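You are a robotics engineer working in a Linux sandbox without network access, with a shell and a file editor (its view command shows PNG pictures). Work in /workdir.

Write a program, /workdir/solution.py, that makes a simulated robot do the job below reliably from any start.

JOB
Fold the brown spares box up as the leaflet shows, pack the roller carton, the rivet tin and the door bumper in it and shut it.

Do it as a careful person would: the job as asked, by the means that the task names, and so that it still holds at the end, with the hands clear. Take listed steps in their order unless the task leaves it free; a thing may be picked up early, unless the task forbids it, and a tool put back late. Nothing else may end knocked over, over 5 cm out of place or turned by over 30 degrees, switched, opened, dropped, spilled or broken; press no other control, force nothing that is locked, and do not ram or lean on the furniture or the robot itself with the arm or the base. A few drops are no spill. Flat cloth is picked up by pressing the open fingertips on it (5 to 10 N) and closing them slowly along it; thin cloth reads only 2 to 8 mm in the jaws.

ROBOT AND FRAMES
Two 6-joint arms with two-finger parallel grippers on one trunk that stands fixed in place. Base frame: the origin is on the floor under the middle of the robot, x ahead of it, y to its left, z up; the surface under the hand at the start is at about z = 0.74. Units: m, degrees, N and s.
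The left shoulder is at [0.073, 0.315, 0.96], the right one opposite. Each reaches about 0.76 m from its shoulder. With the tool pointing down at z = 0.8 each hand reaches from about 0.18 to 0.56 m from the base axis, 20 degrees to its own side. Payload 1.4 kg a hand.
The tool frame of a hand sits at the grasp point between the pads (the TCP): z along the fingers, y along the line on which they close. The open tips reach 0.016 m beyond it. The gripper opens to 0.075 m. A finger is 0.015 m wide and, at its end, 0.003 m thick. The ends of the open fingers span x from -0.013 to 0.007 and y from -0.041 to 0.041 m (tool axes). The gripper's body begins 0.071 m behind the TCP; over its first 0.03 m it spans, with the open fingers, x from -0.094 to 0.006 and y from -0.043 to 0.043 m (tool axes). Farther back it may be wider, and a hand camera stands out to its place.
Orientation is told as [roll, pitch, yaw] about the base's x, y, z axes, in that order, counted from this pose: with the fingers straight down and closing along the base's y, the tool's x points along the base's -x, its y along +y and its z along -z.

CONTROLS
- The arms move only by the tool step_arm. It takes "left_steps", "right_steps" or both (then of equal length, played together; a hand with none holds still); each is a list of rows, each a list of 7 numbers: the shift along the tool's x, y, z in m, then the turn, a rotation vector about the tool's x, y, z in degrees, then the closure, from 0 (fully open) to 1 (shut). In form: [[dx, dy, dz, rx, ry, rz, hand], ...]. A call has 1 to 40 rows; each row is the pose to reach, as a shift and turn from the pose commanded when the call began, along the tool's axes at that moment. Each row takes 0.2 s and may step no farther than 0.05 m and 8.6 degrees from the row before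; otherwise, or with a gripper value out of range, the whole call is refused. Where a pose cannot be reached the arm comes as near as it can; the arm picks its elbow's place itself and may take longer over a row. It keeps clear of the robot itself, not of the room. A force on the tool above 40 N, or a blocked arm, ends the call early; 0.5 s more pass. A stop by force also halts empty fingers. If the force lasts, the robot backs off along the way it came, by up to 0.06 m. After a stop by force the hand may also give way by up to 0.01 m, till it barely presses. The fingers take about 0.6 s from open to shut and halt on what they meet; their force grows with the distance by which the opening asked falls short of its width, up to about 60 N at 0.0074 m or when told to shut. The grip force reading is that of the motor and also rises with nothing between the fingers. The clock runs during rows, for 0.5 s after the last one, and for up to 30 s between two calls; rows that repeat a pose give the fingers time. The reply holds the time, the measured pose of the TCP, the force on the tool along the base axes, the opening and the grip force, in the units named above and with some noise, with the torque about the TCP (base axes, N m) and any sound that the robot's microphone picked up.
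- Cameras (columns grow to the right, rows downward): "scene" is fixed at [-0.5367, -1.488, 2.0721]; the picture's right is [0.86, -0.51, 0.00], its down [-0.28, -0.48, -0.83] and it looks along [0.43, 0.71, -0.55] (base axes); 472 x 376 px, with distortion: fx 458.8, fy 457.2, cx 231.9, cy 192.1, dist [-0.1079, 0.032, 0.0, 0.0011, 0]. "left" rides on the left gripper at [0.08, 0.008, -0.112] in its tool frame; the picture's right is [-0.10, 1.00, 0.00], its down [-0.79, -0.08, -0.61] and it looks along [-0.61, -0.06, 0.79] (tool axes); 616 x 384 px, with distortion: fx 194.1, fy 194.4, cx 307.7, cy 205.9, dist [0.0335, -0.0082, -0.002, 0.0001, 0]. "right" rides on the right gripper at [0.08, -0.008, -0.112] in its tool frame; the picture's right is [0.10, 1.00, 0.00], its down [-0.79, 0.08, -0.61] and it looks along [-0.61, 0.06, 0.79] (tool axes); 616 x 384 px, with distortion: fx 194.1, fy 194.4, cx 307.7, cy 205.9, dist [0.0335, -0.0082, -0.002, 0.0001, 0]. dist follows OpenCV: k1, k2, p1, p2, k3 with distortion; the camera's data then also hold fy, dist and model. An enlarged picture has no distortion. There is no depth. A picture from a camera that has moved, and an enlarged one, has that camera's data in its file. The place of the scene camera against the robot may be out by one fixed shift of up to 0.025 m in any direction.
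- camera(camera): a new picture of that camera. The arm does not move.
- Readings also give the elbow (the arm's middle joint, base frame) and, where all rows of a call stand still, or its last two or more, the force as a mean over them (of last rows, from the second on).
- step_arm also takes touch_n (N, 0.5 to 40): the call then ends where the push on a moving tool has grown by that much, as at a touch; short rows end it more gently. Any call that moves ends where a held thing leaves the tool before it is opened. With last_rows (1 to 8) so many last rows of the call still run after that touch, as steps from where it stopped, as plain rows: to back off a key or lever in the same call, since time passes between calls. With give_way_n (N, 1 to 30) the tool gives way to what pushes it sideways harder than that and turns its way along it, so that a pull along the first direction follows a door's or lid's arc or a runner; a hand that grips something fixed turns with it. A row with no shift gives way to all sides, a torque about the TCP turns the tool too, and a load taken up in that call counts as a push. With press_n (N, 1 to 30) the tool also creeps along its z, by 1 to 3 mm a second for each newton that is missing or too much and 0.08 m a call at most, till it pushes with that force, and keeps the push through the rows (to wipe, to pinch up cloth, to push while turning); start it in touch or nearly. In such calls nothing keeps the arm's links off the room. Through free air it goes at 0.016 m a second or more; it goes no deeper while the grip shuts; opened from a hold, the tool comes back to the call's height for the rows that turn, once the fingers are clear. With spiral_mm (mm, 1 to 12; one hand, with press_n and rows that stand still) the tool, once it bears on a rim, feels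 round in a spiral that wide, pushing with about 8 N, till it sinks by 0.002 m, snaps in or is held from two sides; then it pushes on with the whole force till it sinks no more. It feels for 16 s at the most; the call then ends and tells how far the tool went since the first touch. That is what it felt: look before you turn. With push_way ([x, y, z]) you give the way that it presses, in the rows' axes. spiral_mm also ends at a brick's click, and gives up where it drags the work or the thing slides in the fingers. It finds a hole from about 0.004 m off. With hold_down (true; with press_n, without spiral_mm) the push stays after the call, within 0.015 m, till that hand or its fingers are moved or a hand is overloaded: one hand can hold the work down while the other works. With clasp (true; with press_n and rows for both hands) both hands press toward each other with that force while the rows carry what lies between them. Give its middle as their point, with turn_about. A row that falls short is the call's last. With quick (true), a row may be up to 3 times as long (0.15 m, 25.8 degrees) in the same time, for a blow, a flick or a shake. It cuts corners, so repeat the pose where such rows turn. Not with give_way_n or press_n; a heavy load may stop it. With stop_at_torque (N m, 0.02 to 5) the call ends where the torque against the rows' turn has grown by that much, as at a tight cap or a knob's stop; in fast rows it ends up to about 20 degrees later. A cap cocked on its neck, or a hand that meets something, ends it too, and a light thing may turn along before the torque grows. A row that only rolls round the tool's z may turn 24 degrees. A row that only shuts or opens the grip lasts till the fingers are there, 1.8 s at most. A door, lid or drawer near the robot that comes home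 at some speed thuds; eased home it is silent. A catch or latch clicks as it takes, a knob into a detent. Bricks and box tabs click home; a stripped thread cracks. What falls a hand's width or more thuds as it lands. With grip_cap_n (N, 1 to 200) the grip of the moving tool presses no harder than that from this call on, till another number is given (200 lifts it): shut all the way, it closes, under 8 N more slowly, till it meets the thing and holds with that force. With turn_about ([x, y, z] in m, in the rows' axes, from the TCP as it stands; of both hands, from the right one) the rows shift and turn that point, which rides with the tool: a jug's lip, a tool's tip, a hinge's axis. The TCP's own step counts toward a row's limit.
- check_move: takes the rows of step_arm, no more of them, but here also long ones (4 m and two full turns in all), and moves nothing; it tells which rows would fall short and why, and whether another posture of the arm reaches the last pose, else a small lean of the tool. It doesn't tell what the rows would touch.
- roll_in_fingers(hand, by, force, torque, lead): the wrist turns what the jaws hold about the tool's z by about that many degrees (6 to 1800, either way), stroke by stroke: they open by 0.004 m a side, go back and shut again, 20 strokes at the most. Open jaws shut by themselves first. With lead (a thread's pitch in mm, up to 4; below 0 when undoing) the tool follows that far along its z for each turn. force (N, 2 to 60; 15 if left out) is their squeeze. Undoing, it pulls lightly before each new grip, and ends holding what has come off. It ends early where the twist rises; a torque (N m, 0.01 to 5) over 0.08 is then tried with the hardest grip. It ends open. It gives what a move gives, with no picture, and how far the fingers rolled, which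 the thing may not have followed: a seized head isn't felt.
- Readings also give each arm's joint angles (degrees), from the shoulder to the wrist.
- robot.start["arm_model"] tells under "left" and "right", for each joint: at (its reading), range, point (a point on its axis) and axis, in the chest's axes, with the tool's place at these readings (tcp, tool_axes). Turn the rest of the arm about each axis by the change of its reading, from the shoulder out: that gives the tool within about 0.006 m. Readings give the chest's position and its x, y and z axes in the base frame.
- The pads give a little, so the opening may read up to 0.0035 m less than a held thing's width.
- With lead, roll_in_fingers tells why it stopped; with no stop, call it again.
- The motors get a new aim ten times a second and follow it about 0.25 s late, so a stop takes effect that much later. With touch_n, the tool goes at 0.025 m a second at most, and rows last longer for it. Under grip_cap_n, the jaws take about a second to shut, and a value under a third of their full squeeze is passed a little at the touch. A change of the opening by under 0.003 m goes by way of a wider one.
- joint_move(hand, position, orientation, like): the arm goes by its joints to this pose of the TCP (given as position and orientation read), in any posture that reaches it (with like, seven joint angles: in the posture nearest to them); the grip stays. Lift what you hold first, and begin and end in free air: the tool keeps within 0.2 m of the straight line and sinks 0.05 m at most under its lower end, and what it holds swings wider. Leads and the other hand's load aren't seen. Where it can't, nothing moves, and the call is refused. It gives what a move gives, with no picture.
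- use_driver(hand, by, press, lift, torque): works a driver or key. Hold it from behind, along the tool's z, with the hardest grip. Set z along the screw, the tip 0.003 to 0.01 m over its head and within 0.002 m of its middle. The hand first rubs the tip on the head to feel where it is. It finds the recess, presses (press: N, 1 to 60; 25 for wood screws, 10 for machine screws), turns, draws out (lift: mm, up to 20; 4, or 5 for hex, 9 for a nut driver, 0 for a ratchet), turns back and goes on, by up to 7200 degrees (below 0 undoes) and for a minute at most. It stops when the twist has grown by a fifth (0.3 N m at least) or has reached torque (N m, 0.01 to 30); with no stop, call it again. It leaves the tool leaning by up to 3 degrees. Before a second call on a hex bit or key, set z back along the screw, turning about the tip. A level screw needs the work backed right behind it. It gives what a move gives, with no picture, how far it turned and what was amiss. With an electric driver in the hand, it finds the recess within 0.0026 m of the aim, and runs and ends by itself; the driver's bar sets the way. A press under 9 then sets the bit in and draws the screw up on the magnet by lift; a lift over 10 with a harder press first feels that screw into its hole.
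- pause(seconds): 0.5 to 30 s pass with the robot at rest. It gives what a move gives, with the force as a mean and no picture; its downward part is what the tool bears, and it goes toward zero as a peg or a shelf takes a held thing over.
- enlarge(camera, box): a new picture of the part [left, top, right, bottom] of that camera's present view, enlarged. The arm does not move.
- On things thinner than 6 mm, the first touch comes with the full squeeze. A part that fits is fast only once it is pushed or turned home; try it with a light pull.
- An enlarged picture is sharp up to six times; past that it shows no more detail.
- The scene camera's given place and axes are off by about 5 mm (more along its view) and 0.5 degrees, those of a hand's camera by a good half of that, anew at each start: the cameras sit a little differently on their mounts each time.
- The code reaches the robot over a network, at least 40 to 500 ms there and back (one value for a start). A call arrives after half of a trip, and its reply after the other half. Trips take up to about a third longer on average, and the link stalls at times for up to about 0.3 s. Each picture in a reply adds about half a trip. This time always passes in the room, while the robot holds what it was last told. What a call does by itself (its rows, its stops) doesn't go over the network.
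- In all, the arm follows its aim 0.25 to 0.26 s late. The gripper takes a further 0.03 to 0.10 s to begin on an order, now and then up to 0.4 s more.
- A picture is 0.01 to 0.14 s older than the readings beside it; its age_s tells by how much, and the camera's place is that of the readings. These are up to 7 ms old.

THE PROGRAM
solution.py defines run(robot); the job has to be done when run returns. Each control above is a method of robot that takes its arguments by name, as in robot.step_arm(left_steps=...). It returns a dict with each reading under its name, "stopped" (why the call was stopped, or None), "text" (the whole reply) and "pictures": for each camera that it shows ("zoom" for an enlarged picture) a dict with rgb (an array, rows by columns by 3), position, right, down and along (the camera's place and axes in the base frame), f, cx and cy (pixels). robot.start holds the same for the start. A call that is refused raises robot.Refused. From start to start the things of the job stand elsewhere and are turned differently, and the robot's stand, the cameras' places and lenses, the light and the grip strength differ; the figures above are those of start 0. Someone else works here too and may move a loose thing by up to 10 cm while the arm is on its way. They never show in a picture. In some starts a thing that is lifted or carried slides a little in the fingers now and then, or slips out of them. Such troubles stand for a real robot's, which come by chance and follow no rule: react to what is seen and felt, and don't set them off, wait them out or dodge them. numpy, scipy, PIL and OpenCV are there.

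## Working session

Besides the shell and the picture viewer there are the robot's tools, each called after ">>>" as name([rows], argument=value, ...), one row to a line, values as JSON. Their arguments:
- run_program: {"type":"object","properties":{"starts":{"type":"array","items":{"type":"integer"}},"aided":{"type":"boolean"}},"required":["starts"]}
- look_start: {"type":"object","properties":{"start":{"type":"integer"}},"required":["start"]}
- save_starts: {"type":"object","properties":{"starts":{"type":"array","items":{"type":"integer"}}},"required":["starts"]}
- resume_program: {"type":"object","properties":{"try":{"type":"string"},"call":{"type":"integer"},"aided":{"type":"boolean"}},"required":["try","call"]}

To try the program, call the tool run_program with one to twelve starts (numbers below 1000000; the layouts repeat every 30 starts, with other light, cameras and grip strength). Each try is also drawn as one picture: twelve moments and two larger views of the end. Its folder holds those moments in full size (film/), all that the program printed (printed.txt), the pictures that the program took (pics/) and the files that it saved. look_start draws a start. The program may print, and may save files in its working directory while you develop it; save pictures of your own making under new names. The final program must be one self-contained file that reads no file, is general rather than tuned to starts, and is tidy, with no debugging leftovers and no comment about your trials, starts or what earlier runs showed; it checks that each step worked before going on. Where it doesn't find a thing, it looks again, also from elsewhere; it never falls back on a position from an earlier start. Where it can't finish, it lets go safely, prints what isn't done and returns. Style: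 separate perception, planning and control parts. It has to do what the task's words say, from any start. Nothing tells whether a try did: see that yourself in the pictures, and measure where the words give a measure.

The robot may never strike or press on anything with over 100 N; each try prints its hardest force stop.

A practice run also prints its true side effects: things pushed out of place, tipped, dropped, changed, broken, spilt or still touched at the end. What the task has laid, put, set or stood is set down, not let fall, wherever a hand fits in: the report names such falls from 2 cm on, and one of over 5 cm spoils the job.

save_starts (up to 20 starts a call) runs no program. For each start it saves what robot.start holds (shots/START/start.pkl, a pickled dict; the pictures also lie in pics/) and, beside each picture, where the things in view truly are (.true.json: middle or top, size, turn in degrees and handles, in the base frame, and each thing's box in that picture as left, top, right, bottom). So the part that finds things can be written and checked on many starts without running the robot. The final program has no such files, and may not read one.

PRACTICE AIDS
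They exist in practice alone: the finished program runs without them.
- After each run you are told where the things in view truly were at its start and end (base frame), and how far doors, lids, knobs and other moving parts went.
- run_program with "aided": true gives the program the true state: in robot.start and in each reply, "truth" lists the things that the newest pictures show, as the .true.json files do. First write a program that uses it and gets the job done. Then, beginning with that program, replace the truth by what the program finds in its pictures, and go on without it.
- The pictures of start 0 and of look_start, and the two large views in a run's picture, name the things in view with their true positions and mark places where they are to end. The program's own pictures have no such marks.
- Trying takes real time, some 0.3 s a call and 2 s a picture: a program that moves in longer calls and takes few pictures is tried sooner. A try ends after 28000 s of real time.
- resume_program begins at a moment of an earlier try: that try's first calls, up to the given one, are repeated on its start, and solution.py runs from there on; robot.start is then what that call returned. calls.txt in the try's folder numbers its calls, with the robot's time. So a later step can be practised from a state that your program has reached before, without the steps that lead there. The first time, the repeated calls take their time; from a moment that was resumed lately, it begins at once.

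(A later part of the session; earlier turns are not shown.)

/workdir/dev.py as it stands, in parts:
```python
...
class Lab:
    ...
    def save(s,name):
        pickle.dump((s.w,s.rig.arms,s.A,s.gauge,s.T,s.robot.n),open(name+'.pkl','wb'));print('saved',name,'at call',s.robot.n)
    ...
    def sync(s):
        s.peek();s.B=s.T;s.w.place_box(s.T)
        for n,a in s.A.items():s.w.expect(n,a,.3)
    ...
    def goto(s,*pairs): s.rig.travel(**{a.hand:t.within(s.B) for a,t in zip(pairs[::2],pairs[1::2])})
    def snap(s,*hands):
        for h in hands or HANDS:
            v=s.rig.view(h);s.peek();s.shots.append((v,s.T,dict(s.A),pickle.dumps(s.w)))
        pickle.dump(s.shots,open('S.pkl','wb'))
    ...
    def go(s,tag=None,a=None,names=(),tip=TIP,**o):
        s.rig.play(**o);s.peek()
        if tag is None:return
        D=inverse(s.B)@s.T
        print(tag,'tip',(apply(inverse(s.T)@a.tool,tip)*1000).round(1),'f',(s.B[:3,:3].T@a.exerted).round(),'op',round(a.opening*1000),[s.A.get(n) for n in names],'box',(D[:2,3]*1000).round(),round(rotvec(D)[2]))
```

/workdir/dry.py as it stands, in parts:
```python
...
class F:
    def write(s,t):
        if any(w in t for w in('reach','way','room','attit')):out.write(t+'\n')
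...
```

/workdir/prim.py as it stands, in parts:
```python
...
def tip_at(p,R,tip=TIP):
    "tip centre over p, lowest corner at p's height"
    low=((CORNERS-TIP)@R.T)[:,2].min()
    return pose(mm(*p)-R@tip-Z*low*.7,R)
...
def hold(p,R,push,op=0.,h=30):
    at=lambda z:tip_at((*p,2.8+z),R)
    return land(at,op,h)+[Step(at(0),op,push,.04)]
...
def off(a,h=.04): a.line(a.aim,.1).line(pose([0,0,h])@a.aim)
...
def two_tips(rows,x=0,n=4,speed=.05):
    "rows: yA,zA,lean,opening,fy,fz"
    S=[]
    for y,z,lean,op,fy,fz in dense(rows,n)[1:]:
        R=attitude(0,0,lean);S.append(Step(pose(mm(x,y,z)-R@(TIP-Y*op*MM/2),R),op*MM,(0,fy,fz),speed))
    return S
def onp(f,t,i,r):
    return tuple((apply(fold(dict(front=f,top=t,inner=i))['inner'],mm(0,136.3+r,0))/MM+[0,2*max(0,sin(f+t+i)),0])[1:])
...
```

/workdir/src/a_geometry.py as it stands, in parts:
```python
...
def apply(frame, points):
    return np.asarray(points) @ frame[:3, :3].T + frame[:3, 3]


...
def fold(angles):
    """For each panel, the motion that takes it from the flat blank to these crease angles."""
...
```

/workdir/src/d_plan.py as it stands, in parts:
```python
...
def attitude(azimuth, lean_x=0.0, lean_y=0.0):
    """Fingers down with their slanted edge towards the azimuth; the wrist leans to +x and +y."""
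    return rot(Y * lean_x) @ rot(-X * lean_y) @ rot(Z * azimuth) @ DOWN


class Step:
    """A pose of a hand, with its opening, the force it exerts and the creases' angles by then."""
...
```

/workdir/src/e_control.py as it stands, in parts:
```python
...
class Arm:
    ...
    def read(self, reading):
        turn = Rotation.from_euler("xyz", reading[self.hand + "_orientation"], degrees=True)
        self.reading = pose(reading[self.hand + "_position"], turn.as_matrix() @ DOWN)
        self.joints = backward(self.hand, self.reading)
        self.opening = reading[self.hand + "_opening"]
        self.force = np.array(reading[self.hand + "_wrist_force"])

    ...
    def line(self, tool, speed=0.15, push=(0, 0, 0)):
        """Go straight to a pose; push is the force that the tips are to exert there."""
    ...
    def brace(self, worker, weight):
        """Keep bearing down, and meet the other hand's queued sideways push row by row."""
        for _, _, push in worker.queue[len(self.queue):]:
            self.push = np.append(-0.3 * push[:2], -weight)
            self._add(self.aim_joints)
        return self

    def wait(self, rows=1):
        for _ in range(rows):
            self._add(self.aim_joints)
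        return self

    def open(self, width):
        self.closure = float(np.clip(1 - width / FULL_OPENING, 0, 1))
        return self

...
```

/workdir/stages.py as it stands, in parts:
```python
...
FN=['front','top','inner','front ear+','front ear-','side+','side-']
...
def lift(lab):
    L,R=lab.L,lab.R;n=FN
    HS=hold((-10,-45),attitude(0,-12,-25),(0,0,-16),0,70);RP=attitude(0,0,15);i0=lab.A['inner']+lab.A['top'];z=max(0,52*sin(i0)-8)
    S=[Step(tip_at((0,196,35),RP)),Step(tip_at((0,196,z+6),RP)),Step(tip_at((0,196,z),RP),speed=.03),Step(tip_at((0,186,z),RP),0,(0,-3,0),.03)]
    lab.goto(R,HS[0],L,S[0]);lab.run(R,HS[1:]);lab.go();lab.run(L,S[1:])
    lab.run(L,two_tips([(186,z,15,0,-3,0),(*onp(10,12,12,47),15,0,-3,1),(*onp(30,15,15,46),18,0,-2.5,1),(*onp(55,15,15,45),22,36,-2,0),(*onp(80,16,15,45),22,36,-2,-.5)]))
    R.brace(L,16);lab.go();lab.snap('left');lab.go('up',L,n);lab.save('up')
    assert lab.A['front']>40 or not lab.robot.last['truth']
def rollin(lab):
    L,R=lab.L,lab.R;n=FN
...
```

```bash
cd /workdir && ls runs/006_start9/pics | tail -20; python mont.py /tmp/m.png 3 520 runs/006_start9/pics/00[1-5]_zoom.png runs/006_start9/pics/008_zoom.png runs/006_start9/pics/011_zoom.png; cat mont.py
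```

```text
005_zoom.json
005_zoom.png
008_zoom.json
008_zoom.png
011_zoom.json
011_zoom.png
012_scene.json
012_scene.png
015_zoom.json
015_zoom.png
017_zoom.json
017_zoom.png
018_scene.json
018_scene.png
021_zoom.json
021_zoom.png
023_zoom.json
023_zoom.png
024_scene.json
024_scene.png
import sys,cv2,numpy as np
def mont(files,out,cols=3,w=616):
    ims=[]
    for f in files:
        im=cv2.imread(f) if isinstance(f,str) else f
        h=int(im.shape[0]*w/im.shape[1]);im=cv2.resize(im,(w,h),interpolation=cv2.INTER_AREA if w<im.shape[1] else cv2.INTER_CUBIC)
        if isinstance(f,str):cv2.putText(im,f.split('/')[-1],(4,14),0,.45,(0,255,255),1)
        ims.append(im)
    H=max(i.shape[0] for i in ims);rows=(len(ims)+cols-1)//cols
    M=np.zeros((rows*H,cols*w,3),np.uint8)
    for k,i in enumerate(ims):M[k//cols*H:k//cols*H+i.shape[0],k%cols*w:k%cols*w+w]=i
    cv2.imwrite(out,M)
if __name__=='__main__':
    mont(sys.argv[4:],sys.argv[1],int(sys.argv[2]),int(sys.argv[3]))
```

View /tmp/m.png

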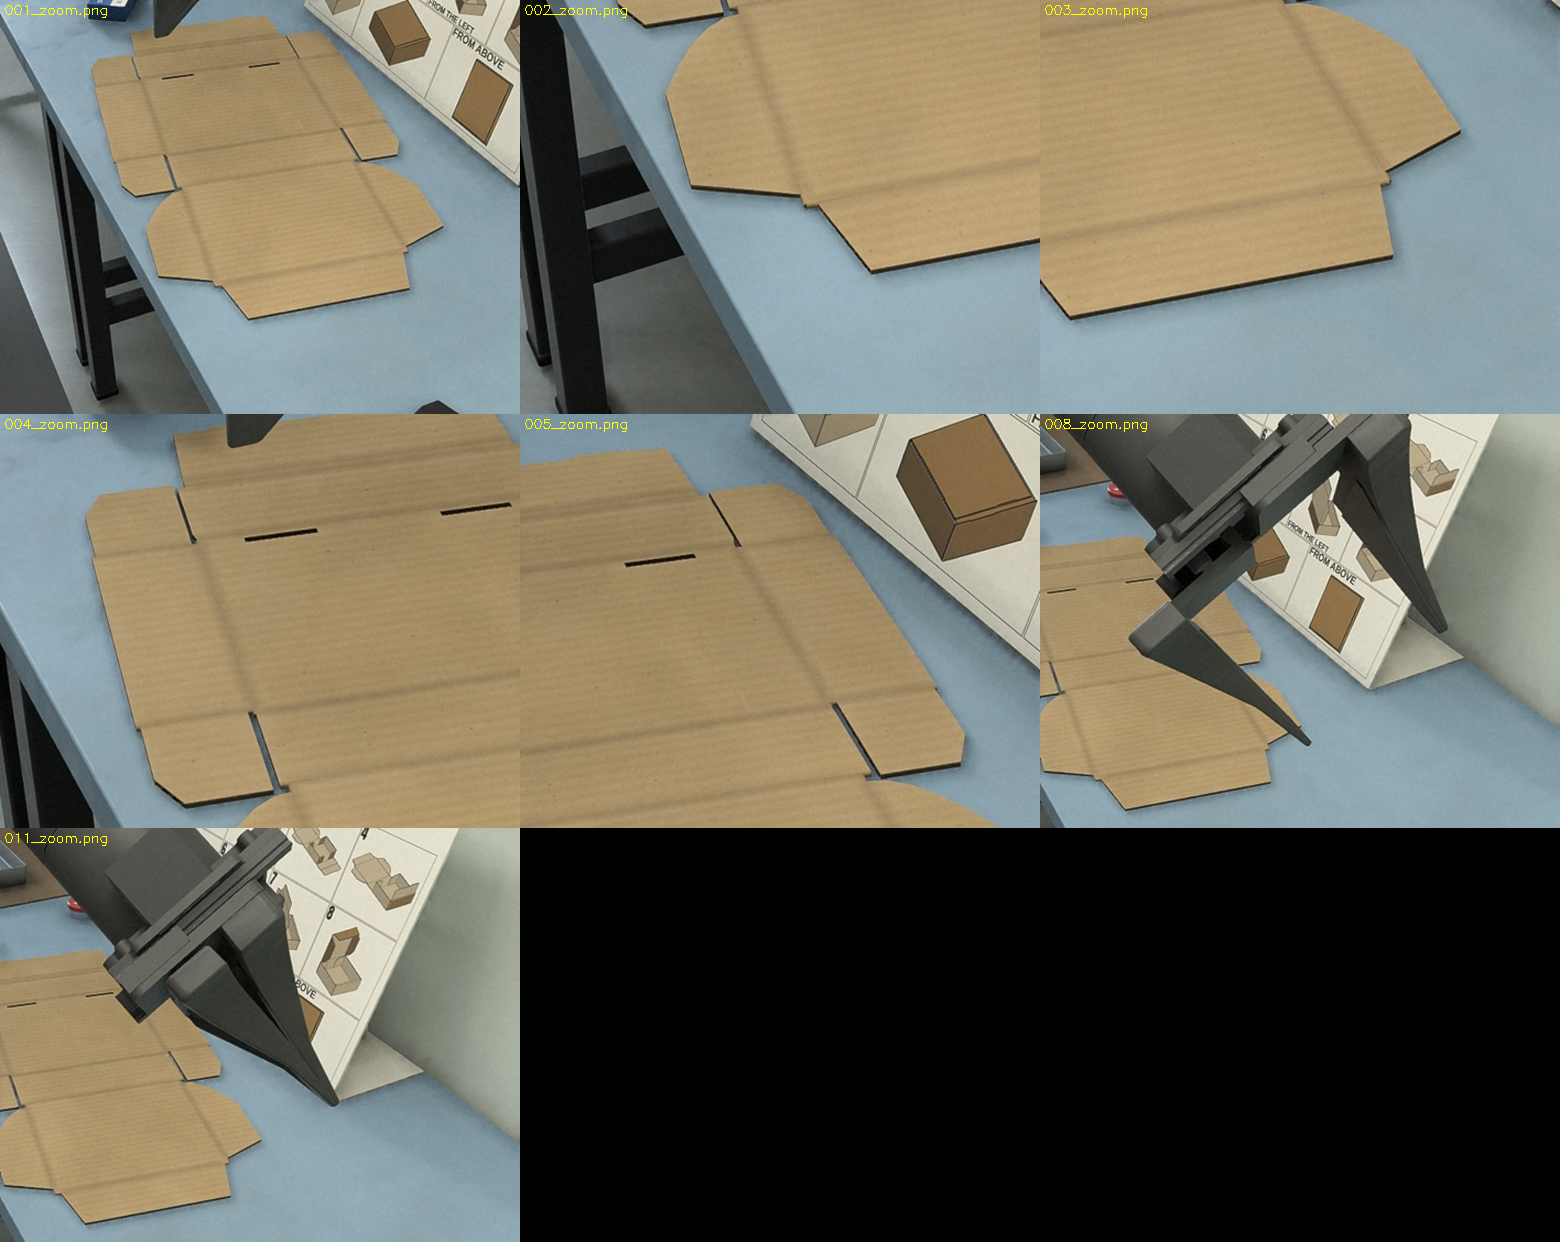

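```bash
cd /workdir && cat >> stages.py <<'E'
def rollin2(lab):
    L,R=lab.L,lab.R;n=FN
    def row(f,t,i,r,lean,yB,fy,F=5,fz=0):
        a=onp(f,t,i,r);s=f+t+i
        return (*a,lean,max(0,(yB-a[0])/cos(lean)),fy-F*max(sin(s),0),F*cos(s)+fz)
    P=[(*onp(80,16,15,45),22,36,-2,-.5),row(90,25,25,43,15,90,1),row(90,30,45,42,8,92,0),row(90,30,65,41,0,92,-1),row(90,30,85,41,0,86,-2),
       row(90,32,102,41,0,80,-4,5,-3),row(90,40,115,41,0,79,-5,5,-6),row(90,52,122,41,0,78,-5,5,-7)]
    P+=[(74,16,0,0,-4,-6)]*2
    for a,b in zip(P,P[1:]):
        lab.run(L,two_tips([a,b]));L.wait(20*(a==b));R.brace(L,16);lab.go(np.round(b[:4]),L,n,TIP-Y*b[3]*MM/2)
    lab.save('squeezed');lab.snap('right')
E
cat > solution.py <<'E'
import sys
sys.path.insert(0,'/workdir')
from stages import *
def run(robot):
    lab=Lab(robot,load='036_start24/up');L,R=lab.L,lab.R
    rollin2(lab)
    L.open(.04).wait(3);off(L,.07);lab.go('rel',L,FN);off(R,.07);lab.go();lab.save('inner')
E
python dry.py
```

```text
   !! call 3 {'arms': (28, 4)}
   !! call 4 {'arms': (23, 4)}
   !! call 5 {'arms': (15, 4)}
   !! call 6 {'arms': (16, 1)}
   !! call 7 {'arms': (17, 1)}
   !! call 8 {'arms': (22, 1)}
   !! call 9 {'arms': (26, 1)}
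   !! call 10 {'arms': (26, 1)}
Traceback (most recent call last):
  File "/workdir/dry.py", line 37, in <module>
    runpy.run_path('/workdir/solution.py')['run'](Mock(24))
    ~~~~~~~~~~~~~~~~~~~~~~~~~~~~~~~~~~~~~~~~~~~~~^^^^^^^^^^
  File "/workdir/solution.py", line 7, in run
    L.open(.04).wait(3);off(L,.07);lab.go('rel',L,FN);off(R,.07);lab.go();lab.save('inner')
                                                      ~~~^^^^^^^
  File "/workdir/prim.py", line 33, in off
    def off(a,h=.04): a.line(a.aim,.1).line(pose([0,0,h])@a.aim)
                      ~~~~~~~~~~~~~~~~~~~~~^^^^^^^^^^^^^^^^^^^^^
  File "/workdir/src/e_control.py", line 78, in line
    self._add(self.world.joints_for(self.hand, blend(start, tool, (i + 1) / count)))
    ~~~~~~~~~^^^^^^^^^^^^^^^^^^^^^^^^^^^^^^^^^^^^^^^^^^^^^^^^^^^^^^^^^^^^^^^^^^^^^^^
  File "/workdir/src/e_control.py", line 56, in _add
    raise Trouble(f"the {self.hand} arm cannot reach that far")
d_plan.Trouble: the right arm cannot reach that far
```

>>> resume_program(try="036_start24", call=81, aided=true)

```text
start 24: the program ran to its end; ended at 287 s after 12 calls; force stops 0; side effects: wp box inner is still touched; picture: runs/037_start24/film.png
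truly, at the start (base frame, m): brown spares box middle [0.443, 0.001, 0.741], turned -176.0 degrees; roller carton middle [0.434, 0.289, 0.751], turned -118.0 degrees; brown spares box inside top [0.443, 0.0, 0.743], turned -176.0 degrees; rivet tin middle [0.554, 0.323, 0.75], turned -109.0 degrees; door bumper middle [0.408, -0.417, 0.75], turned 85.0 degrees; brown spares box right front ear middle [0.319, 0.096, 0.741], turned to -0.0 degrees (shut 90.0, open 0.0); brown spares box wall top middle [0.435, 0.134, 0.741], turned to -0.0 degrees (shut 90.0, open 0.0); brown spares box inner wall middle [0.433, 0.164, 0.741], turned to -0.0 degrees (shut 90.0, open 0.0); brown spares box front wall middle [0.437, 0.104, 0.741], turned to -0.0 degrees (shut 90.0, open 0.0); brown spares box right side middle [0.325, -0.006, 0.741], turned to 0.0 degrees (shut 90.0, open 0.0); brown spares box right back ear middle [0.332, -0.109, 0.741], turned to 0.0 degrees (shut 90.0, open 0.0); brown spares box right lid wing middle [0.35, -0.21, 0.741], turned to 0.0 degrees (shut 90.0, open 0.0); brown spares box back wall middle [0.45, -0.102, 0.741], turned to -0.0 degrees (shut 90.0, open 0.0); brown spares box left front ear middle [0.554, 0.111, 0.741], turned to -0.0 degrees (shut 90.0, open 0.0); brown spares box lid middle [0.457, -0.2, 0.741], turned to 0.0 degrees (shut 90.0, open 0.0); brown spares box left side middle [0.561, 0.009, 0.741], turned to 0.0 degrees (shut 90.0, open 0.0)
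truly, at the end (base frame, m): brown spares box middle [0.374, -0.045, 0.741], turned 179.0 degrees; roller carton middle [0.434, 0.289, 0.751], turned -118.0 degrees; brown spares box inside top [0.374, -0.047, 0.743], turned 179.0 degrees; rivet tin middle [0.554, 0.323, 0.75], turned -109.0 degrees; door bumper middle [0.408, -0.417, 0.75], turned 85.0 degrees; brown spares box inner wall middle [0.376, 0.021, 0.812], turned to 43.6 degrees (shut 90.0, open 0.0); brown spares box wall top middle [0.376, 0.044, 0.796], turned to 32.8 degrees (shut 90.0, open 0.0); brown spares box front wall middle [0.376, 0.039, 0.767], turned to 74.8 degrees (shut 90.0, open 0.0); brown spares box right back ear middle [0.304, -0.123, 0.773], turned to 77.4 degrees (shut 90.0, open 0.0); brown spares box right front ear middle [0.309, 0.032, 0.773], turned to 86.1 degrees (shut 90.0, open 0.0); brown spares box left front ear middle [0.443, 0.028, 0.772], turned to 86.2 degrees (shut 90.0, open 0.0); brown spares box back wall middle [0.371, -0.148, 0.742], turned to 0.2 degrees (shut 90.0, open 0.0); brown spares box left back ear middle [0.439, -0.126, 0.772], turned to 77.4 degrees (shut 90.0, open 0.0); brown spares box right side middle [0.278, -0.043, 0.768], turned to 80.0 degrees (shut 90.0, open 0.0); brown spares box left side middle [0.47, -0.047, 0.768], turned to 80.7 degrees (shut 90.0, open 0.0); brown spares box lid middle [0.369, -0.246, 0.742], turned to -0.2 degrees (shut 90.0, open 0.0)
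truly, parts that move: brown spares box right front ear turns from 90 (shut) to 0 (open) degrees: -0 at the start, -0.4 to 134.6 on the way, 86.1 at the end; brown spares box wall top turns from 90 (shut) to 0 (open) degrees: -0 at the start, -0 to 42.3 on the way, 32.8 at the end; brown spares box inner wall turns from 90 (shut) to 0 (open) degrees: -0 at the start, -0 to 60.2 on the way, 43.6 at the end; brown spares box front wall turns from 90 (shut) to 0 (open) degrees: -0 at the start, -0.2 to 93.8 on the way, 74.8 at the end; brown spares box right side turns from 90 (shut) to 0 (open) degrees: 0 at the start, 0 to 134.6 on the way, 80 at the end; brown spares box right back ear turns from 90 (shut) to 0 (open) degrees: 0 at the start, -0.6 to 133.6 on the way, 77.4 at the end; brown spares box right lid wing turns from 90 (shut) to 0 (open) degrees: 0 at the start, 0 to 0.3 on the way, 0.3 at the end; brown spares box back wall turns from 90 (shut) to 0 (open) degrees: -0 at the start, -0.4 to 0.2 on the way, 0.2 at the end
[43. 89. 15. 49.] tip [-1.  38.1 88.5] f [-0. -1. -3.] op 49 [93.2, 20.9, 27.7, 103.1, 102.5, 76.6, 76.0] box [0. 0.] 0
[33. 72.  8. 59.] tip [-0.8 26.6 74.4] f [ 0. -0. -5.] op 60 [93.8, 33.4, 34.1, 106.3, 106.4, 76.6, 76.5] box [ 0. -0.] 0
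[32. 58.  0. 60.] tip [-0.8 24.8 69.4] f [ 1. -0. -8.] op 59 [93.8, 27.7, 47.5, 106.0, 106.2, 76.9, 76.9] box [-0.  0.] 0
[35. 44.  0. 51.] tip [-0.5 24.9 63.1] f [  1.  -1. -10.] op 51 [93.5, 23.1, 60.2, 106.0, 106.0, 77.9, 77.9] box [ 0. -0.] 0
[42. 33.  0. 38.] tip [-1.5 31.2 61.8] f [  1.  -4. -16.] op 40 [93.6, 26.9, 57.8, 107.5, 107.6, 78.7, 78.7] box [ 0. -0.] 0
[53. 23.  0. 26.] tip [-1.4 41.8 61.6] f [  1.  -6. -21.] op 27 [93.8, 33.4, 50.8, 109.6, 109.7, 79.3, 79.4] box [ 0. -0.] 0
[65. 18.  0. 13.] tip [-1.2 52.8 61.5] f [  1.  -7. -22.] op 14 [93.8, 37.5, 46.2, 110.8, 111.0, 79.8, 79.8] box [0. 0.] 0
[74 16  0  0] tip [-0.9 62.3 61. ] f [  1.  -6. -22.] op 0 [93.6, 40.6, 44.0, 112.0, 112.1, 80.3, 80.3] box [ 0. -0.] 0
[74 16  0  0] tip [-0.9 62.3 60.8] f [  1.  -6. -21.] op 0 [93.4, 42.3, 44.0, 112.3, 112.4, 80.9, 80.9] box [ 0. -0.] 0
saved squeezed at call 90
rel tip [-0.6 71.5 82.7] f [0. 1. 1.] op 40 [75.0, 32.8, 43.6, 86.3, 86.1, 80.7, 80.0] box [ 0. -0.] 0
saved inner at call 93
```

```bash
cd /workdir
cat >> prim.py <<'E'
def ear_hold(s,side0,ear,down=14,lx=-8):
    n='back ear'+'+-'[s<0];m='side'+'+-'[s<0]
    def st(sd,a,op,up=0,f=0,speed=.08):
        A={n:a,m:sd};p=apply(fold(A)[n],mm(s*(91.5+28),-(73+42),1.4))/MM+Z*up
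        return Step(tip_at(p,rot(Y*s*(86-sd))@attitude(s*(90-a),lx,0)),op*MM,(0,0,-f),speed,A)
    S=[st(side0,ear,30,50),st(side0,ear,30,speed=.15)]+[st(side0,ear,0)]*4+[st(92,ear,0,0,5,.03),st(92,ear,0,0,down,.05)]
    return S,[st(92,ear,0,0,2,.1),st(92,ear,30),st(92,ear,30,5)],st(92,ear,30,60)
E
cat >> stages.py <<'E'
def front3(lab):
    L,R=lab.L,lab.R;n=FN
    H=[ear_hold(s,lab.A['side'+t] or 80,lab.A['back ear'+t] or 78) for s,t in((1,'+'),(-1,'-'))]
    RP=attitude(0,0,15);i0=lab.A['inner']+lab.A['top'];z=max(0,52*sin(i0)-8)
    S=[Step(tip_at((0,196,35),RP)),Step(tip_at((0,196,z+6),RP)),Step(tip_at((0,196,z),RP),speed=.03),Step(tip_at((0,186,z),RP),0,(0,-3,0),.03)]
    lab.goto(R,H[0][0][0],L,S[0]);lab.run(R,H[0][0][1:]);lab.go('hold',R,n);lab.run(L,S[1:])
    def row(f,t,i,r,lean,yB,fy,F=5,fz=0):
        a=onp(f,t,i,r);s=f+t+i
        return (*a,lean,max(0,(yB-a[0])/cos(lean)),fy-F*max(sin(s),0),F*cos(s)+fz)
    P=[(186,z,15,0,-3,0),(*onp(10,12,12,47),15,0,-3,1),(*onp(30,15,15,46),18,0,-2.5,1),(*onp(55,15,15,44),22,36,-2,0),(*onp(80,16,15,42),22,36,-2,-.5),row(91,28,25,40,15,90,0),row(91,40,30,40,10,90,-.5)]
    lab.run(L,two_tips(P));R.brace(L,14);lab.go('up',L,n,TIP-Y*P[-1][3]*MM/2)
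    lab.run(R,H[0][1]+H[1][0][1:2]);lab.go('moved',R,n);lab.run(R,H[1][0][2:]);lab.go('hold',R,n);lab.save('held')
    P=P[-1:]+[row(91,52,40,40,5,90,-2),row(91,62,52,40,5,84,-3),row(91,72,64,40,3,80,-4,5,-2),row(91,82,76,40,0,79,-4,5,-5),row(90,88,86,40,0,78,-4,5,-6)]
    P+=[(73,14,0,0,-3,-6)]*2
    for a,b in zip(P,P[1:]):
        lab.run(L,two_tips([a,b]));L.wait(10*(a==b));R.brace(L,14);lab.go(np.round(b[:4]),L,n,TIP-Y*b[3]*MM/2)
    lab.save('squeezed')
    L.line(L.aim).open(.04).wait(3);off(L,.07);lab.go('rel',L,FN);lab.run(R,H[1][1]+[H[1][2]]);lab.go('free',R,FN);lab.sync();lab.snap();lab.save('inner')
E
cat > solution.py <<'E'
import sys
sys.path.insert(0,'/workdir')
from stages import *
def run(robot):
    lab=Lab(robot,load='036_start24/ears');L,R=lab.L,lab.R
    front3(lab)
E
BOX="pose([.374,-.045,.74],rot(Z*-1))" python dry.py
```

```text
(no output)
```

>>> resume_program(try="036_start24", call=76, aided=true)

```text
start 24: the program ran to its end; ended at 291 s after 17 calls; force stops 0; side effects: none; picture: runs/038_start24/film.png
truly, at the start (base frame, m): brown spares box middle [0.443, 0.001, 0.741], turned -176.0 degrees; roller carton middle [0.434, 0.289, 0.751], turned -118.0 degrees; brown spares box inside top [0.443, 0.0, 0.743], turned -176.0 degrees; rivet tin middle [0.554, 0.323, 0.75], turned -109.0 degrees; door bumper middle [0.408, -0.417, 0.75], turned 85.0 degrees; brown spares box right front ear middle [0.319, 0.096, 0.741], turned to -0.0 degrees (shut 90.0, open 0.0); brown spares box wall top middle [0.435, 0.134, 0.741], turned to -0.0 degrees (shut 90.0, open 0.0); brown spares box inner wall middle [0.433, 0.164, 0.741], turned to -0.0 degrees (shut 90.0, open 0.0); brown spares box front wall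 middle [0.437, 0.104, 0.741], turned to -0.0 degrees (shut 90.0, open 0.0); brown spares box right side middle [0.325, -0.006, 0.741], turned to 0.0 degrees (shut 90.0, open 0.0); brown spares box right back ear middle [0.332, -0.109, 0.741], turned to 0.0 degrees (shut 90.0, open 0.0); brown spares box right lid wing middle [0.35, -0.21, 0.741], turned to 0.0 degrees (shut 90.0, open 0.0); brown spares box back wall middle [0.45, -0.102, 0.741], turned to -0.0 degrees (shut 90.0, open 0.0); brown spares box left front ear middle [0.554, 0.111, 0.741], turned to -0.0 degrees (shut 90.0, open 0.0); brown spares box lid middle [0.457, -0.2, 0.741], turned to 0.0 degrees (shut 90.0, open 0.0); brown spares box left side middle [0.561, 0.009, 0.741], turned to 0.0 degrees (shut 90.0, open 0.0)
truly, at the end (base frame, m): brown spares box middle [0.376, -0.045, 0.742], turned -179.0 degrees; roller carton middle [0.434, 0.289, 0.751], turned -118.0 degrees; brown spares box inside top [0.376, -0.047, 0.743], turned -179.0 degrees; rivet tin middle [0.554, 0.323, 0.75], turned -109.0 degrees; door bumper middle [0.408, -0.417, 0.75], turned 85.0 degrees; brown spares box right back ear middle [0.309, -0.127, 0.773], turned to 75.0 degrees (shut 90.0, open 0.0); brown spares box right front ear middle [0.306, 0.033, 0.773], turned to 77.8 degrees (shut 90.0, open 0.0); brown spares box left front ear middle [0.442, 0.038, 0.773], turned to 74.0 degrees (shut 90.0, open 0.0); brown spares box front wall middle [0.373, 0.058, 0.742], turned to -0.0 degrees (shut 90.0, open 0.0); brown spares box wall top middle [0.372, 0.088, 0.742], turned to 2.8 degrees (shut 90.0, open 0.0); brown spares box right side middle [0.279, -0.047, 0.768], turned to 79.6 degrees (shut 90.0, open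 0.0); brown spares box back wall middle [0.378, -0.148, 0.742], turned to -0.0 degrees (shut 90.0, open 0.0); brown spares box inner wall middle [0.372, 0.117, 0.747], turned to 8.5 degrees (shut 90.0, open 0.0); brown spares box left side middle [0.472, -0.043, 0.768], turned to 80.1 degrees (shut 90.0, open 0.0); brown spares box left back ear middle [0.445, -0.123, 0.773], turned to 77.8 degrees (shut 90.0, open 0.0); brown spares box right lid wing middle [0.273, -0.252, 0.742], turned to 0.3 degrees (shut 90.0, open 0.0)
truly, parts that move: brown spares box right front ear turns from 90 (shut) to 0 (open) degrees: -0 at the start, -0.4 to 134.6 on the way, 77.8 at the end; brown spares box wall top turns from 90 (shut) to 0 (open) degrees: -0 at the start, -0 to 12.3 on the way, 2.8 at the end; brown spares box inner wall turns from 90 (shut) to 0 (open) degrees: -0 at the start, -0 to 27.1 on the way, 8.5 at the end; brown spares box front wall turns from 90 (shut) to 0 (open) degrees: -0 at the start, -0.2 to 0.5 on the way, -0 at the end; brown spares box right side turns from 90 (shut) to 0 (open) degrees: 0 at the start, 0 to 134.6 on the way, 79.6 at the end; brown spares box right back ear turns from 90 (shut) to 0 (open) degrees: 0 at the start, -0.6 to 133.6 on the way, 75 at the end; brown spares box right lid wing turns from 90 (shut) to 0 (open) degrees: 0 at the start, 0 to 0.3 on the way, 0.3 at the end; brown spares box back wall turns from 90 (shut) to 0 (open) degrees: -0 at the start, -0.4 to 0.7 on the way, -0 at the end
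hold tip [ 47.3 -78.6  30.6] f [  0.  -1. -14.] op 2 [-0.0, 3.1, 8.5, 78.0, 78.1, 92.0, 79.2] box [ 1. -3.] 3
up tip [-1.1 32.2 62.4] f [0. 0. 0.] op 57 [-0.0, 2.7, 8.5, 77.9, 78.0, 92.0, 79.2] box [ 0. -3.] 3
moved tip [-62.9 -76.2  39.6] f [ 0.  0. -2.] op 30 [-0.0, 2.7, 8.5, 77.9, 78.0, 80.3, 79.2] box [ 1. -3.] 3
hold tip [-55.1 -81.4  32.3] f [ -0.   1. -17.] op 2 [-0.0, 2.7, 8.5, 77.8, 77.9, 80.1, 91.9] box [ 2. -0.] 3
saved held at call 82
[30. 58.  5. 60.] tip [-2.9 23.5 45.2] f [-0.  0.  0.] op 61 [-0.0, 2.7, 8.5, 77.8, 77.9, 80.1, 91.9] box [ 2. -0.] 3
[32. 42.  5. 52.] tip [ 0.2 21.6 31.4] f [-0. -1.  0.] op 52 [-0.0, 2.7, 8.5, 77.8, 77.8, 80.1, 92.0] box [ 2. -0.] 3
[40. 28.  3. 40.] tip [ 0.6 21.2 18.2] f [ 0. -0.  0.] op 40 [-0.0, 2.7, 8.5, 77.8, 77.8, 80.1, 91.9] box [ 2. -0.] 3
[53. 18.  0. 26.] tip [ 2.  32.4  4.6] f [ 0. -0. -0.] op 26 [-0.0, 2.7, 8.5, 77.8, 77.8, 80.1, 91.9] box [ 2. -0.] 3
[64. 15.  0. 14.] tip [ 5.6 39.5  3.7] f [-0. -0. -1.] op 14 [-0.0, 2.7, 8.5, 77.8, 77.8, 80.1, 92.0] box [ 2. -0.] 3
[73 14  0  0] tip [ 5.  52.4  2.6] f [-0.  1. -0.] op 0 [-0.1, 2.7, 8.5, 77.8, 77.8, 80.1, 92.0] box [ 2. -0.] 3
[73 14  0  0] tip [ 4.7 52.8  2.5] f [-0.  1. -0.] op 0 [-0.1, 2.7, 8.5, 77.8, 77.8, 80.1, 92.0] box [ 2. -0.] 3
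saved squeezed at call 89
rel tip [-1.3 74.1 79.8] f [0. 0. 1.] op 40 [-0.1, 2.8, 8.5, 74.0, 77.8, 80.1, 92.0] box [ 2. -0.] 3
free tip [-56.3 -79.1  87. ] f [-0. -0.  1.] op 30 [-0.0, 2.8, 8.5, 74.0, 77.8, 80.1, 79.6] box [ 2. -0.] 3
saved inner at call 93
```

```bash
cd /workdir && python - <<'E'
s=open('stages.py').read()
a=s.index('def front3')
h,t=s[:a],s[a:]
t=t.replace("RP=attitude(0,0,15);i0=lab.A['inner']+lab.A['top'];z=max(0,52*sin(i0)-8)","RP=attitude(0,0,42);z=1.5")
t=t.replace("Step(tip_at((0,186,z),RP),0,(0,-3,0),.03)","Step(tip_at((0,183,z),RP),0,(0,-4.5,0),.03)")
t=t.replace("lab.go('hold',R,n);lab.run(L,S[1:])","lab.go('hold',R,n);lab.sync();lab.run(L,S[1:]);lab.go('touch',L,n)")
t=t.replace("P=[(186,z,15,0,-3,0),(*onp(10,12,12,47),15,0,-3,1),(*onp(30,15,15,46),18,0,-2.5,1),(*onp(55,15,15,44),22,36,-2,0)","P=[(183,z+1,42,0,-4.5,0),(*onp(10,12,14,46),42,0,-4.5,1),(*onp(30,15,15,44),38,0,-3,.5),(*onp(55,15,15,43),30,36,-2,0)")
t=t.replace("    lab.run(R,H[0][1]+H[1]","    assert lab.A['front']>40 or not lab.robot.last['truth']\n    lab.run(R,H[0][1]+H[1]")
open('stages.py','w').write(h+t)
E
BOX="pose([.374,-.045,.74],rot(Z*-1))" python dry.py
```

```text
(no output)
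```

>>> resume_program(try="036_start24", call=76, aided=true)

```text
start 24: the program crashed; ended at 267 s after 5 calls; force stops 0; side effects: wp box left back ear is still touched; picture: runs/039_start24/film.png
truly, at the start (base frame, m): brown spares box middle [0.443, 0.001, 0.741], turned -176.0 degrees; roller carton middle [0.434, 0.289, 0.751], turned -118.0 degrees; brown spares box inside top [0.443, 0.0, 0.743], turned -176.0 degrees; rivet tin middle [0.554, 0.323, 0.75], turned -109.0 degrees; door bumper middle [0.408, -0.417, 0.75], turned 85.0 degrees; brown spares box right front ear middle [0.319, 0.096, 0.741], turned to -0.0 degrees (shut 90.0, open 0.0); brown spares box wall top middle [0.435, 0.134, 0.741], turned to -0.0 degrees (shut 90.0, open 0.0); brown spares box inner wall middle [0.433, 0.164, 0.741], turned to -0.0 degrees (shut 90.0, open 0.0); brown spares box front wall middle [0.437, 0.104, 0.741], turned to -0.0 degrees (shut 90.0, open 0.0); brown spares box right side middle [0.325, -0.006, 0.741], turned to 0.0 degrees (shut 90.0, open 0.0); brown spares box right back ear middle [0.332, -0.109, 0.741], turned to 0.0 degrees (shut 90.0, open 0.0); brown spares box right lid wing middle [0.35, -0.21, 0.741], turned to 0.0 degrees (shut 90.0, open 0.0); brown spares box back wall middle [0.45, -0.102, 0.741], turned to -0.0 degrees (shut 90.0, open 0.0); brown spares box left front ear middle [0.554, 0.111, 0.741], turned to -0.0 degrees (shut 90.0, open 0.0); brown spares box lid middle [0.457, -0.2, 0.741], turned to 0.0 degrees (shut 90.0, open 0.0); brown spares box left side middle [0.561, 0.009, 0.741], turned to 0.0 degrees (shut 90.0, open 0.0)
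truly, at the end (base frame, m): brown spares box middle [0.375, -0.046, 0.741], turned -179.0 degrees; roller carton middle [0.434, 0.289, 0.751], turned -118.0 degrees; brown spares box inside top [0.375, -0.048, 0.743], turned -179.0 degrees; rivet tin middle [0.554, 0.323, 0.75], turned -109.0 degrees; door bumper middle [0.408, -0.417, 0.75], turned 85.0 degrees; brown spares box left back ear middle [0.439, -0.122, 0.767], turned to 81.7 degrees (shut 90.0, open 0.0); brown spares box back wall middle [0.378, -0.15, 0.741], turned to 0.1 degrees (shut 90.0, open 0.0); brown spares box right front ear middle [0.305, 0.031, 0.773], turned to 78.1 degrees (shut 90.0, open 0.0); brown spares box left front ear middle [0.435, 0.034, 0.767], turned to 78.0 degrees (shut 90.0, open 0.0); brown spares box front wall middle [0.373, 0.057, 0.742], turned to -0.0 degrees (shut 90.0, open 0.0); brown spares box left side middle [0.466, -0.044, 0.768], turned to 92.0 degrees (shut 90.0, open 0.0); brown spares box wall top middle [0.372, 0.087, 0.742], turned to 13.0 degrees (shut 90.0, open 0.0); brown spares box right back ear middle [0.309, -0.128, 0.773], turned to 77.4 degrees (shut 90.0, open 0.0); brown spares box inner wall middle [0.371, 0.114, 0.753], turned to 9.0 degrees (shut 90.0, open 0.0); brown spares box right side middle [0.279, -0.049, 0.768], turned to 79.2 degrees (shut 90.0, open 0.0); brown spares box lid middle [0.38, -0.247, 0.742], turned to -0.0 degrees (shut 90.0, open 0.0)
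truly, parts that move: brown spares box right front ear turns from 90 (shut) to 0 (open) degrees: -0 at the start, -0 to 78.1 on the way, 78.1 at the end; brown spares box wall top turns from 90 (shut) to 0 (open) degrees: -0 at the start, -0 to 13 on the way, 13 at the end; brown spares box inner wall turns from 90 (shut) to 0 (open) degrees: -0 at the start, -0 to 9 on the way, 9 at the end; brown spares box front wall turns from 90 (shut) to 0 (open) degrees: -0 at the start, -0 to 0.5 on the way, -0 at the end; brown spares box right side turns from 90 (shut) to 0 (open) degrees: 0 at the start, 0 to 79.2 on the way, 79.2 at the end; brown spares box right back ear turns from 90 (shut) to 0 (open) degrees: 0 at the start, 0 to 77.4 on the way, 77.4 at the end; brown spares box right lid wing turns from 90 (shut) to 0 (open) degrees: 0 at the start, 0 to 0.3 on the way, 0.3 at the end; brown spares box back wall turns from 90 (shut) to 0 (open) degrees: -0 at the start, -0.1 to 0.1 on the way, 0.1 at the end
hold tip [ 48.  -79.   31.2] f [  0.  -1. -15.] op 2 [-0.0, 3.1, 8.5, 78.0, 78.1, 92.0, 79.2] box [ 3. -2.] 2
touch tip [ -2.4 185.8   2. ] f [ 0. -5. -1.] op 0 [-0.0, 1.8, 8.5, 78.0, 78.1, 92.0, 79.2] box [-0. -0.] 0
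up tip [-0.4 28.6 62.1] f [0. 0. 0.] op 57 [-0.0, 13.0, 9.0, 78.0, 78.1, 92.0, 79.2] box [-1.  0.] 0
Traceback (most recent call last):
  File "solution.py", line 6, in run
    front3(lab)
    ~~~~~~^^^^^
  File "/workdir/stages.py", line 72, in front3
    assert lab.A['front']>40 or not lab.robot.last['truth']
           ^^^^^^^^^^^^^^^^^^^^^^^^^^^^^^^^^^^^^^^^^^^^^^^^
AssertionError
```

```bash
cd /workdir && python - <<'E'
s=open('stages.py').read()
a=s.index('def front3')
h,t=s[:a],s[a:]
t=t.replace("lab.goto(R,H[0][0][0],L,S[0]);lab.run(R,H[0][0][1:])","HS=hold((-10,-40),attitude(0,-12,-25),(0,0,-16),0,70);lab.goto(R,HS[0],L,S[0]);lab.run(R,HS[1:])")
t=t.replace("lab.run(L,two_tips(P));R.brace(L,14)","lab.run(L,two_tips(P));R.brace(L,16)")
t=t.replace("    lab.run(R,H[0][1]+H[1]","    lab.save('up');lab.run(R,HS[-3:-2]+[Step(tip_at((-10,-55,70),attitude(0,-12,-25)))]+H[0][0]);lab.go('first',R,n)\n    lab.run(R,H[0][1]+H[1]")
open('stages.py','w').write(h+t)
E
BOX="pose([.374,-.045,.74],rot(Z*-1))" python dry.py
```

```text
(no output)
```

>>> resume_program(try="036_start24", call=76, aided=true)

```text
start 24: the program crashed; ended at 286 s after 12 calls; force stops 0; side effects: wp box front is still touched; wp box inner is still touched; wp box right back ear is still touched; picture: runs/040_start24/film.png
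truly, at the start (base frame, m): brown spares box middle [0.443, 0.001, 0.741], turned -176.0 degrees; roller carton middle [0.434, 0.289, 0.751], turned -118.0 degrees; brown spares box inside top [0.443, 0.0, 0.743], turned -176.0 degrees; rivet tin middle [0.554, 0.323, 0.75], turned -109.0 degrees; door bumper middle [0.408, -0.417, 0.75], turned 85.0 degrees; brown spares box right front ear middle [0.319, 0.096, 0.741], turned to -0.0 degrees (shut 90.0, open 0.0); brown spares box wall top middle [0.435, 0.134, 0.741], turned to -0.0 degrees (shut 90.0, open 0.0); brown spares box inner wall middle [0.433, 0.164, 0.741], turned to -0.0 degrees (shut 90.0, open 0.0); brown spares box front wall middle [0.437, 0.104, 0.741], turned to -0.0 degrees (shut 90.0, open 0.0); brown spares box right side middle [0.325, -0.006, 0.741], turned to 0.0 degrees (shut 90.0, open 0.0); brown spares box right back ear middle [0.332, -0.109, 0.741], turned to 0.0 degrees (shut 90.0, open 0.0); brown spares box right lid wing middle [0.35, -0.21, 0.741], turned to 0.0 degrees (shut 90.0, open 0.0); brown spares box back wall middle [0.45, -0.102, 0.741], turned to -0.0 degrees (shut 90.0, open 0.0); brown spares box left front ear middle [0.554, 0.111, 0.741], turned to -0.0 degrees (shut 90.0, open 0.0); brown spares box lid middle [0.457, -0.2, 0.741], turned to 0.0 degrees (shut 90.0, open 0.0); brown spares box left side middle [0.561, 0.009, 0.741], turned to 0.0 degrees (shut 90.0, open 0.0)
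truly, at the end (base frame, m): brown spares box middle [0.376, -0.048, 0.742], turned 179.0 degrees; roller carton middle [0.434, 0.289, 0.751], turned -118.0 degrees; brown spares box inside top [0.376, -0.049, 0.743], turned 179.0 degrees; rivet tin middle [0.554, 0.323, 0.75], turned -109.0 degrees; door bumper middle [0.408, -0.417, 0.75], turned 85.0 degrees; brown spares box wall top middle [0.377, 0.025, 0.795], turned to 98.1 degrees (shut 90.0, open 0.0); brown spares box inner wall middle [0.377, 0.008, 0.772], turned to 48.5 degrees (shut 90.0, open 0.0); brown spares box front wall middle [0.377, 0.029, 0.769], turned to 90.4 degrees (shut 90.0, open 0.0); brown spares box right back ear middle [0.313, -0.127, 0.768], turned to 76.9 degrees (shut 90.0, open 0.0); brown spares box right front ear middle [0.315, 0.026, 0.769], turned to 90.0 degrees (shut 90.0, open 0.0); brown spares box left front ear middle [0.439, 0.025, 0.768], turned to 90.0 degrees (shut 90.0, open 0.0); brown spares box back wall middle [0.375, -0.151, 0.742], turned to 0.1 degrees (shut 90.0, open 0.0); brown spares box right side middle [0.285, -0.047, 0.769], turned to 90.5 degrees (shut 90.0, open 0.0); brown spares box left side middle [0.468, -0.049, 0.768], turned to 90.1 degrees (shut 90.0, open 0.0); brown spares box left back ear middle [0.438, -0.128, 0.768], turned to 77.7 degrees (shut 90.0, open 0.0); brown spares box lid middle [0.374, -0.249, 0.742], turned to -0.0 degrees (shut 90.0, open 0.0)
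truly, parts that move: brown spares box right front ear turns from 90 (shut) to 0 (open) degrees: -0 at the start, -0 to 107.9 on the way, 90 at the end; brown spares box wall top turns from 90 (shut) to 0 (open) degrees: -0 at the start, -0 to 98.1 on the way, 98.1 at the end; brown spares box inner wall turns from 90 (shut) to 0 (open) degrees: -0 at the start, -0 to 48.5 on the way, 48.5 at the end; brown spares box front wall turns from 90 (shut) to 0 (open) degrees: -0 at the start, -0 to 94.2 on the way, 90.4 at the end; brown spares box right side turns from 90 (shut) to 0 (open) degrees: 0 at the start, 0 to 90.5 on the way, 90.5 at the end; brown spares box right back ear turns from 90 (shut) to 0 (open) degrees: 0 at the start, 0 to 77.4 on the way, 76.9 at the end; brown spares box right lid wing turns from 90 (shut) to 0 (open) degrees: 0 at the start, 0 to 0.3 on the way, 0.3 at the end; brown spares box back wall turns from 90 (shut) to 0 (open) degrees: -0 at the start, -0.1 to 0.2 on the way, 0.1 at the end
hold tip [-11.  -40.    5.3] f [ -0.   0. -17.] op 0 [0.5, 3.1, 8.5, 78.0, 78.1, 80.2, 79.2] box [-0.  0.] 0
touch tip [ -2.7 185.7   4.3] f [ 1. -6. -2.] op 0 [-0.0, 3.1, 9.2, 78.0, 78.1, 80.2, 79.2] box [ 0. -0.] 0
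up tip [-2.  28.8 73.7] f [ 0. -1. -4.] op 57 [94.2, 35.6, 30.6, 107.9, 107.9, 76.4, 76.3] box [0. 0.] 0
saved up at call 81
first tip [ 48.1 -78.9  29. ] f [  0.  -1. -13.] op 2 [90.5, 41.1, 30.7, 90.1, 104.3, 88.7, 76.5] box [ 2. -1.] 2
moved tip [-61.3 -77.6  40.8] f [ 0.  0. -3.] op 30 [90.5, 41.5, 30.5, 90.1, 104.3, 88.7, 76.6] box [ 2. -1.] 3
hold tip [-53.9 -81.4  32.9] f [ -0.   1. -17.] op 2 [90.5, 41.9, 30.4, 90.0, 90.0, 88.0, 89.7] box [ 2. -1.] 2
saved held at call 84
[30. 58.  5. 60.] tip [-1.9 26.4 53.4] f [ 0. -0. -3.] op 61 [90.5, 63.8, 30.0, 90.0, 90.0, 88.0, 90.0] box [ 2. -1.] 2
[32. 42.  5. 52.] tip [-1.6 27.  38.2] f [ 0. -2. -2.] op 52 [90.4, 81.9, 29.0, 91.3, 90.0, 88.7, 90.3] box [ 2. -1.] 2
[40. 28.  3. 40.] tip [-0.6 38.6 29.9] f [ 0. -4. -6.] op 40 [90.5, 96.6, 30.2, 90.6, 90.0, 90.1, 90.4] box [ 3. -3.] 1
Traceback (most recent call last):
  File "solution.py", line 6, in run
    front3(lab)
    ~~~~~~^^^^^
  File "/workdir/stages.py", line 78, in front3
    lab.run(L,two_tips([a,b]));L.wait(10*(a==b));R.brace(L,14);lab.go(np.round(b[:4]),L,n,TIP-Y*b[3]*MM/2)
                                                               ~~~~~~^^^^^^^^^^^^^^^^^^^^^^^^^^^^^^^^^^^^^
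  File "/workdir/dev.py", line 104, in go
    s.rig.play(**o);s.peek()
    ~~~~~~~~~~^^^^^
  File "/workdir/src/e_control.py", line 140, in play
    raise Trouble(f"a move was cut short ({reply['stopped'] or short[0]})")
d_plan.Trouble: a move was cut short (stopped in row 4 (left hand): the held thing left the tool; the commanded pose is now the measured one)
```

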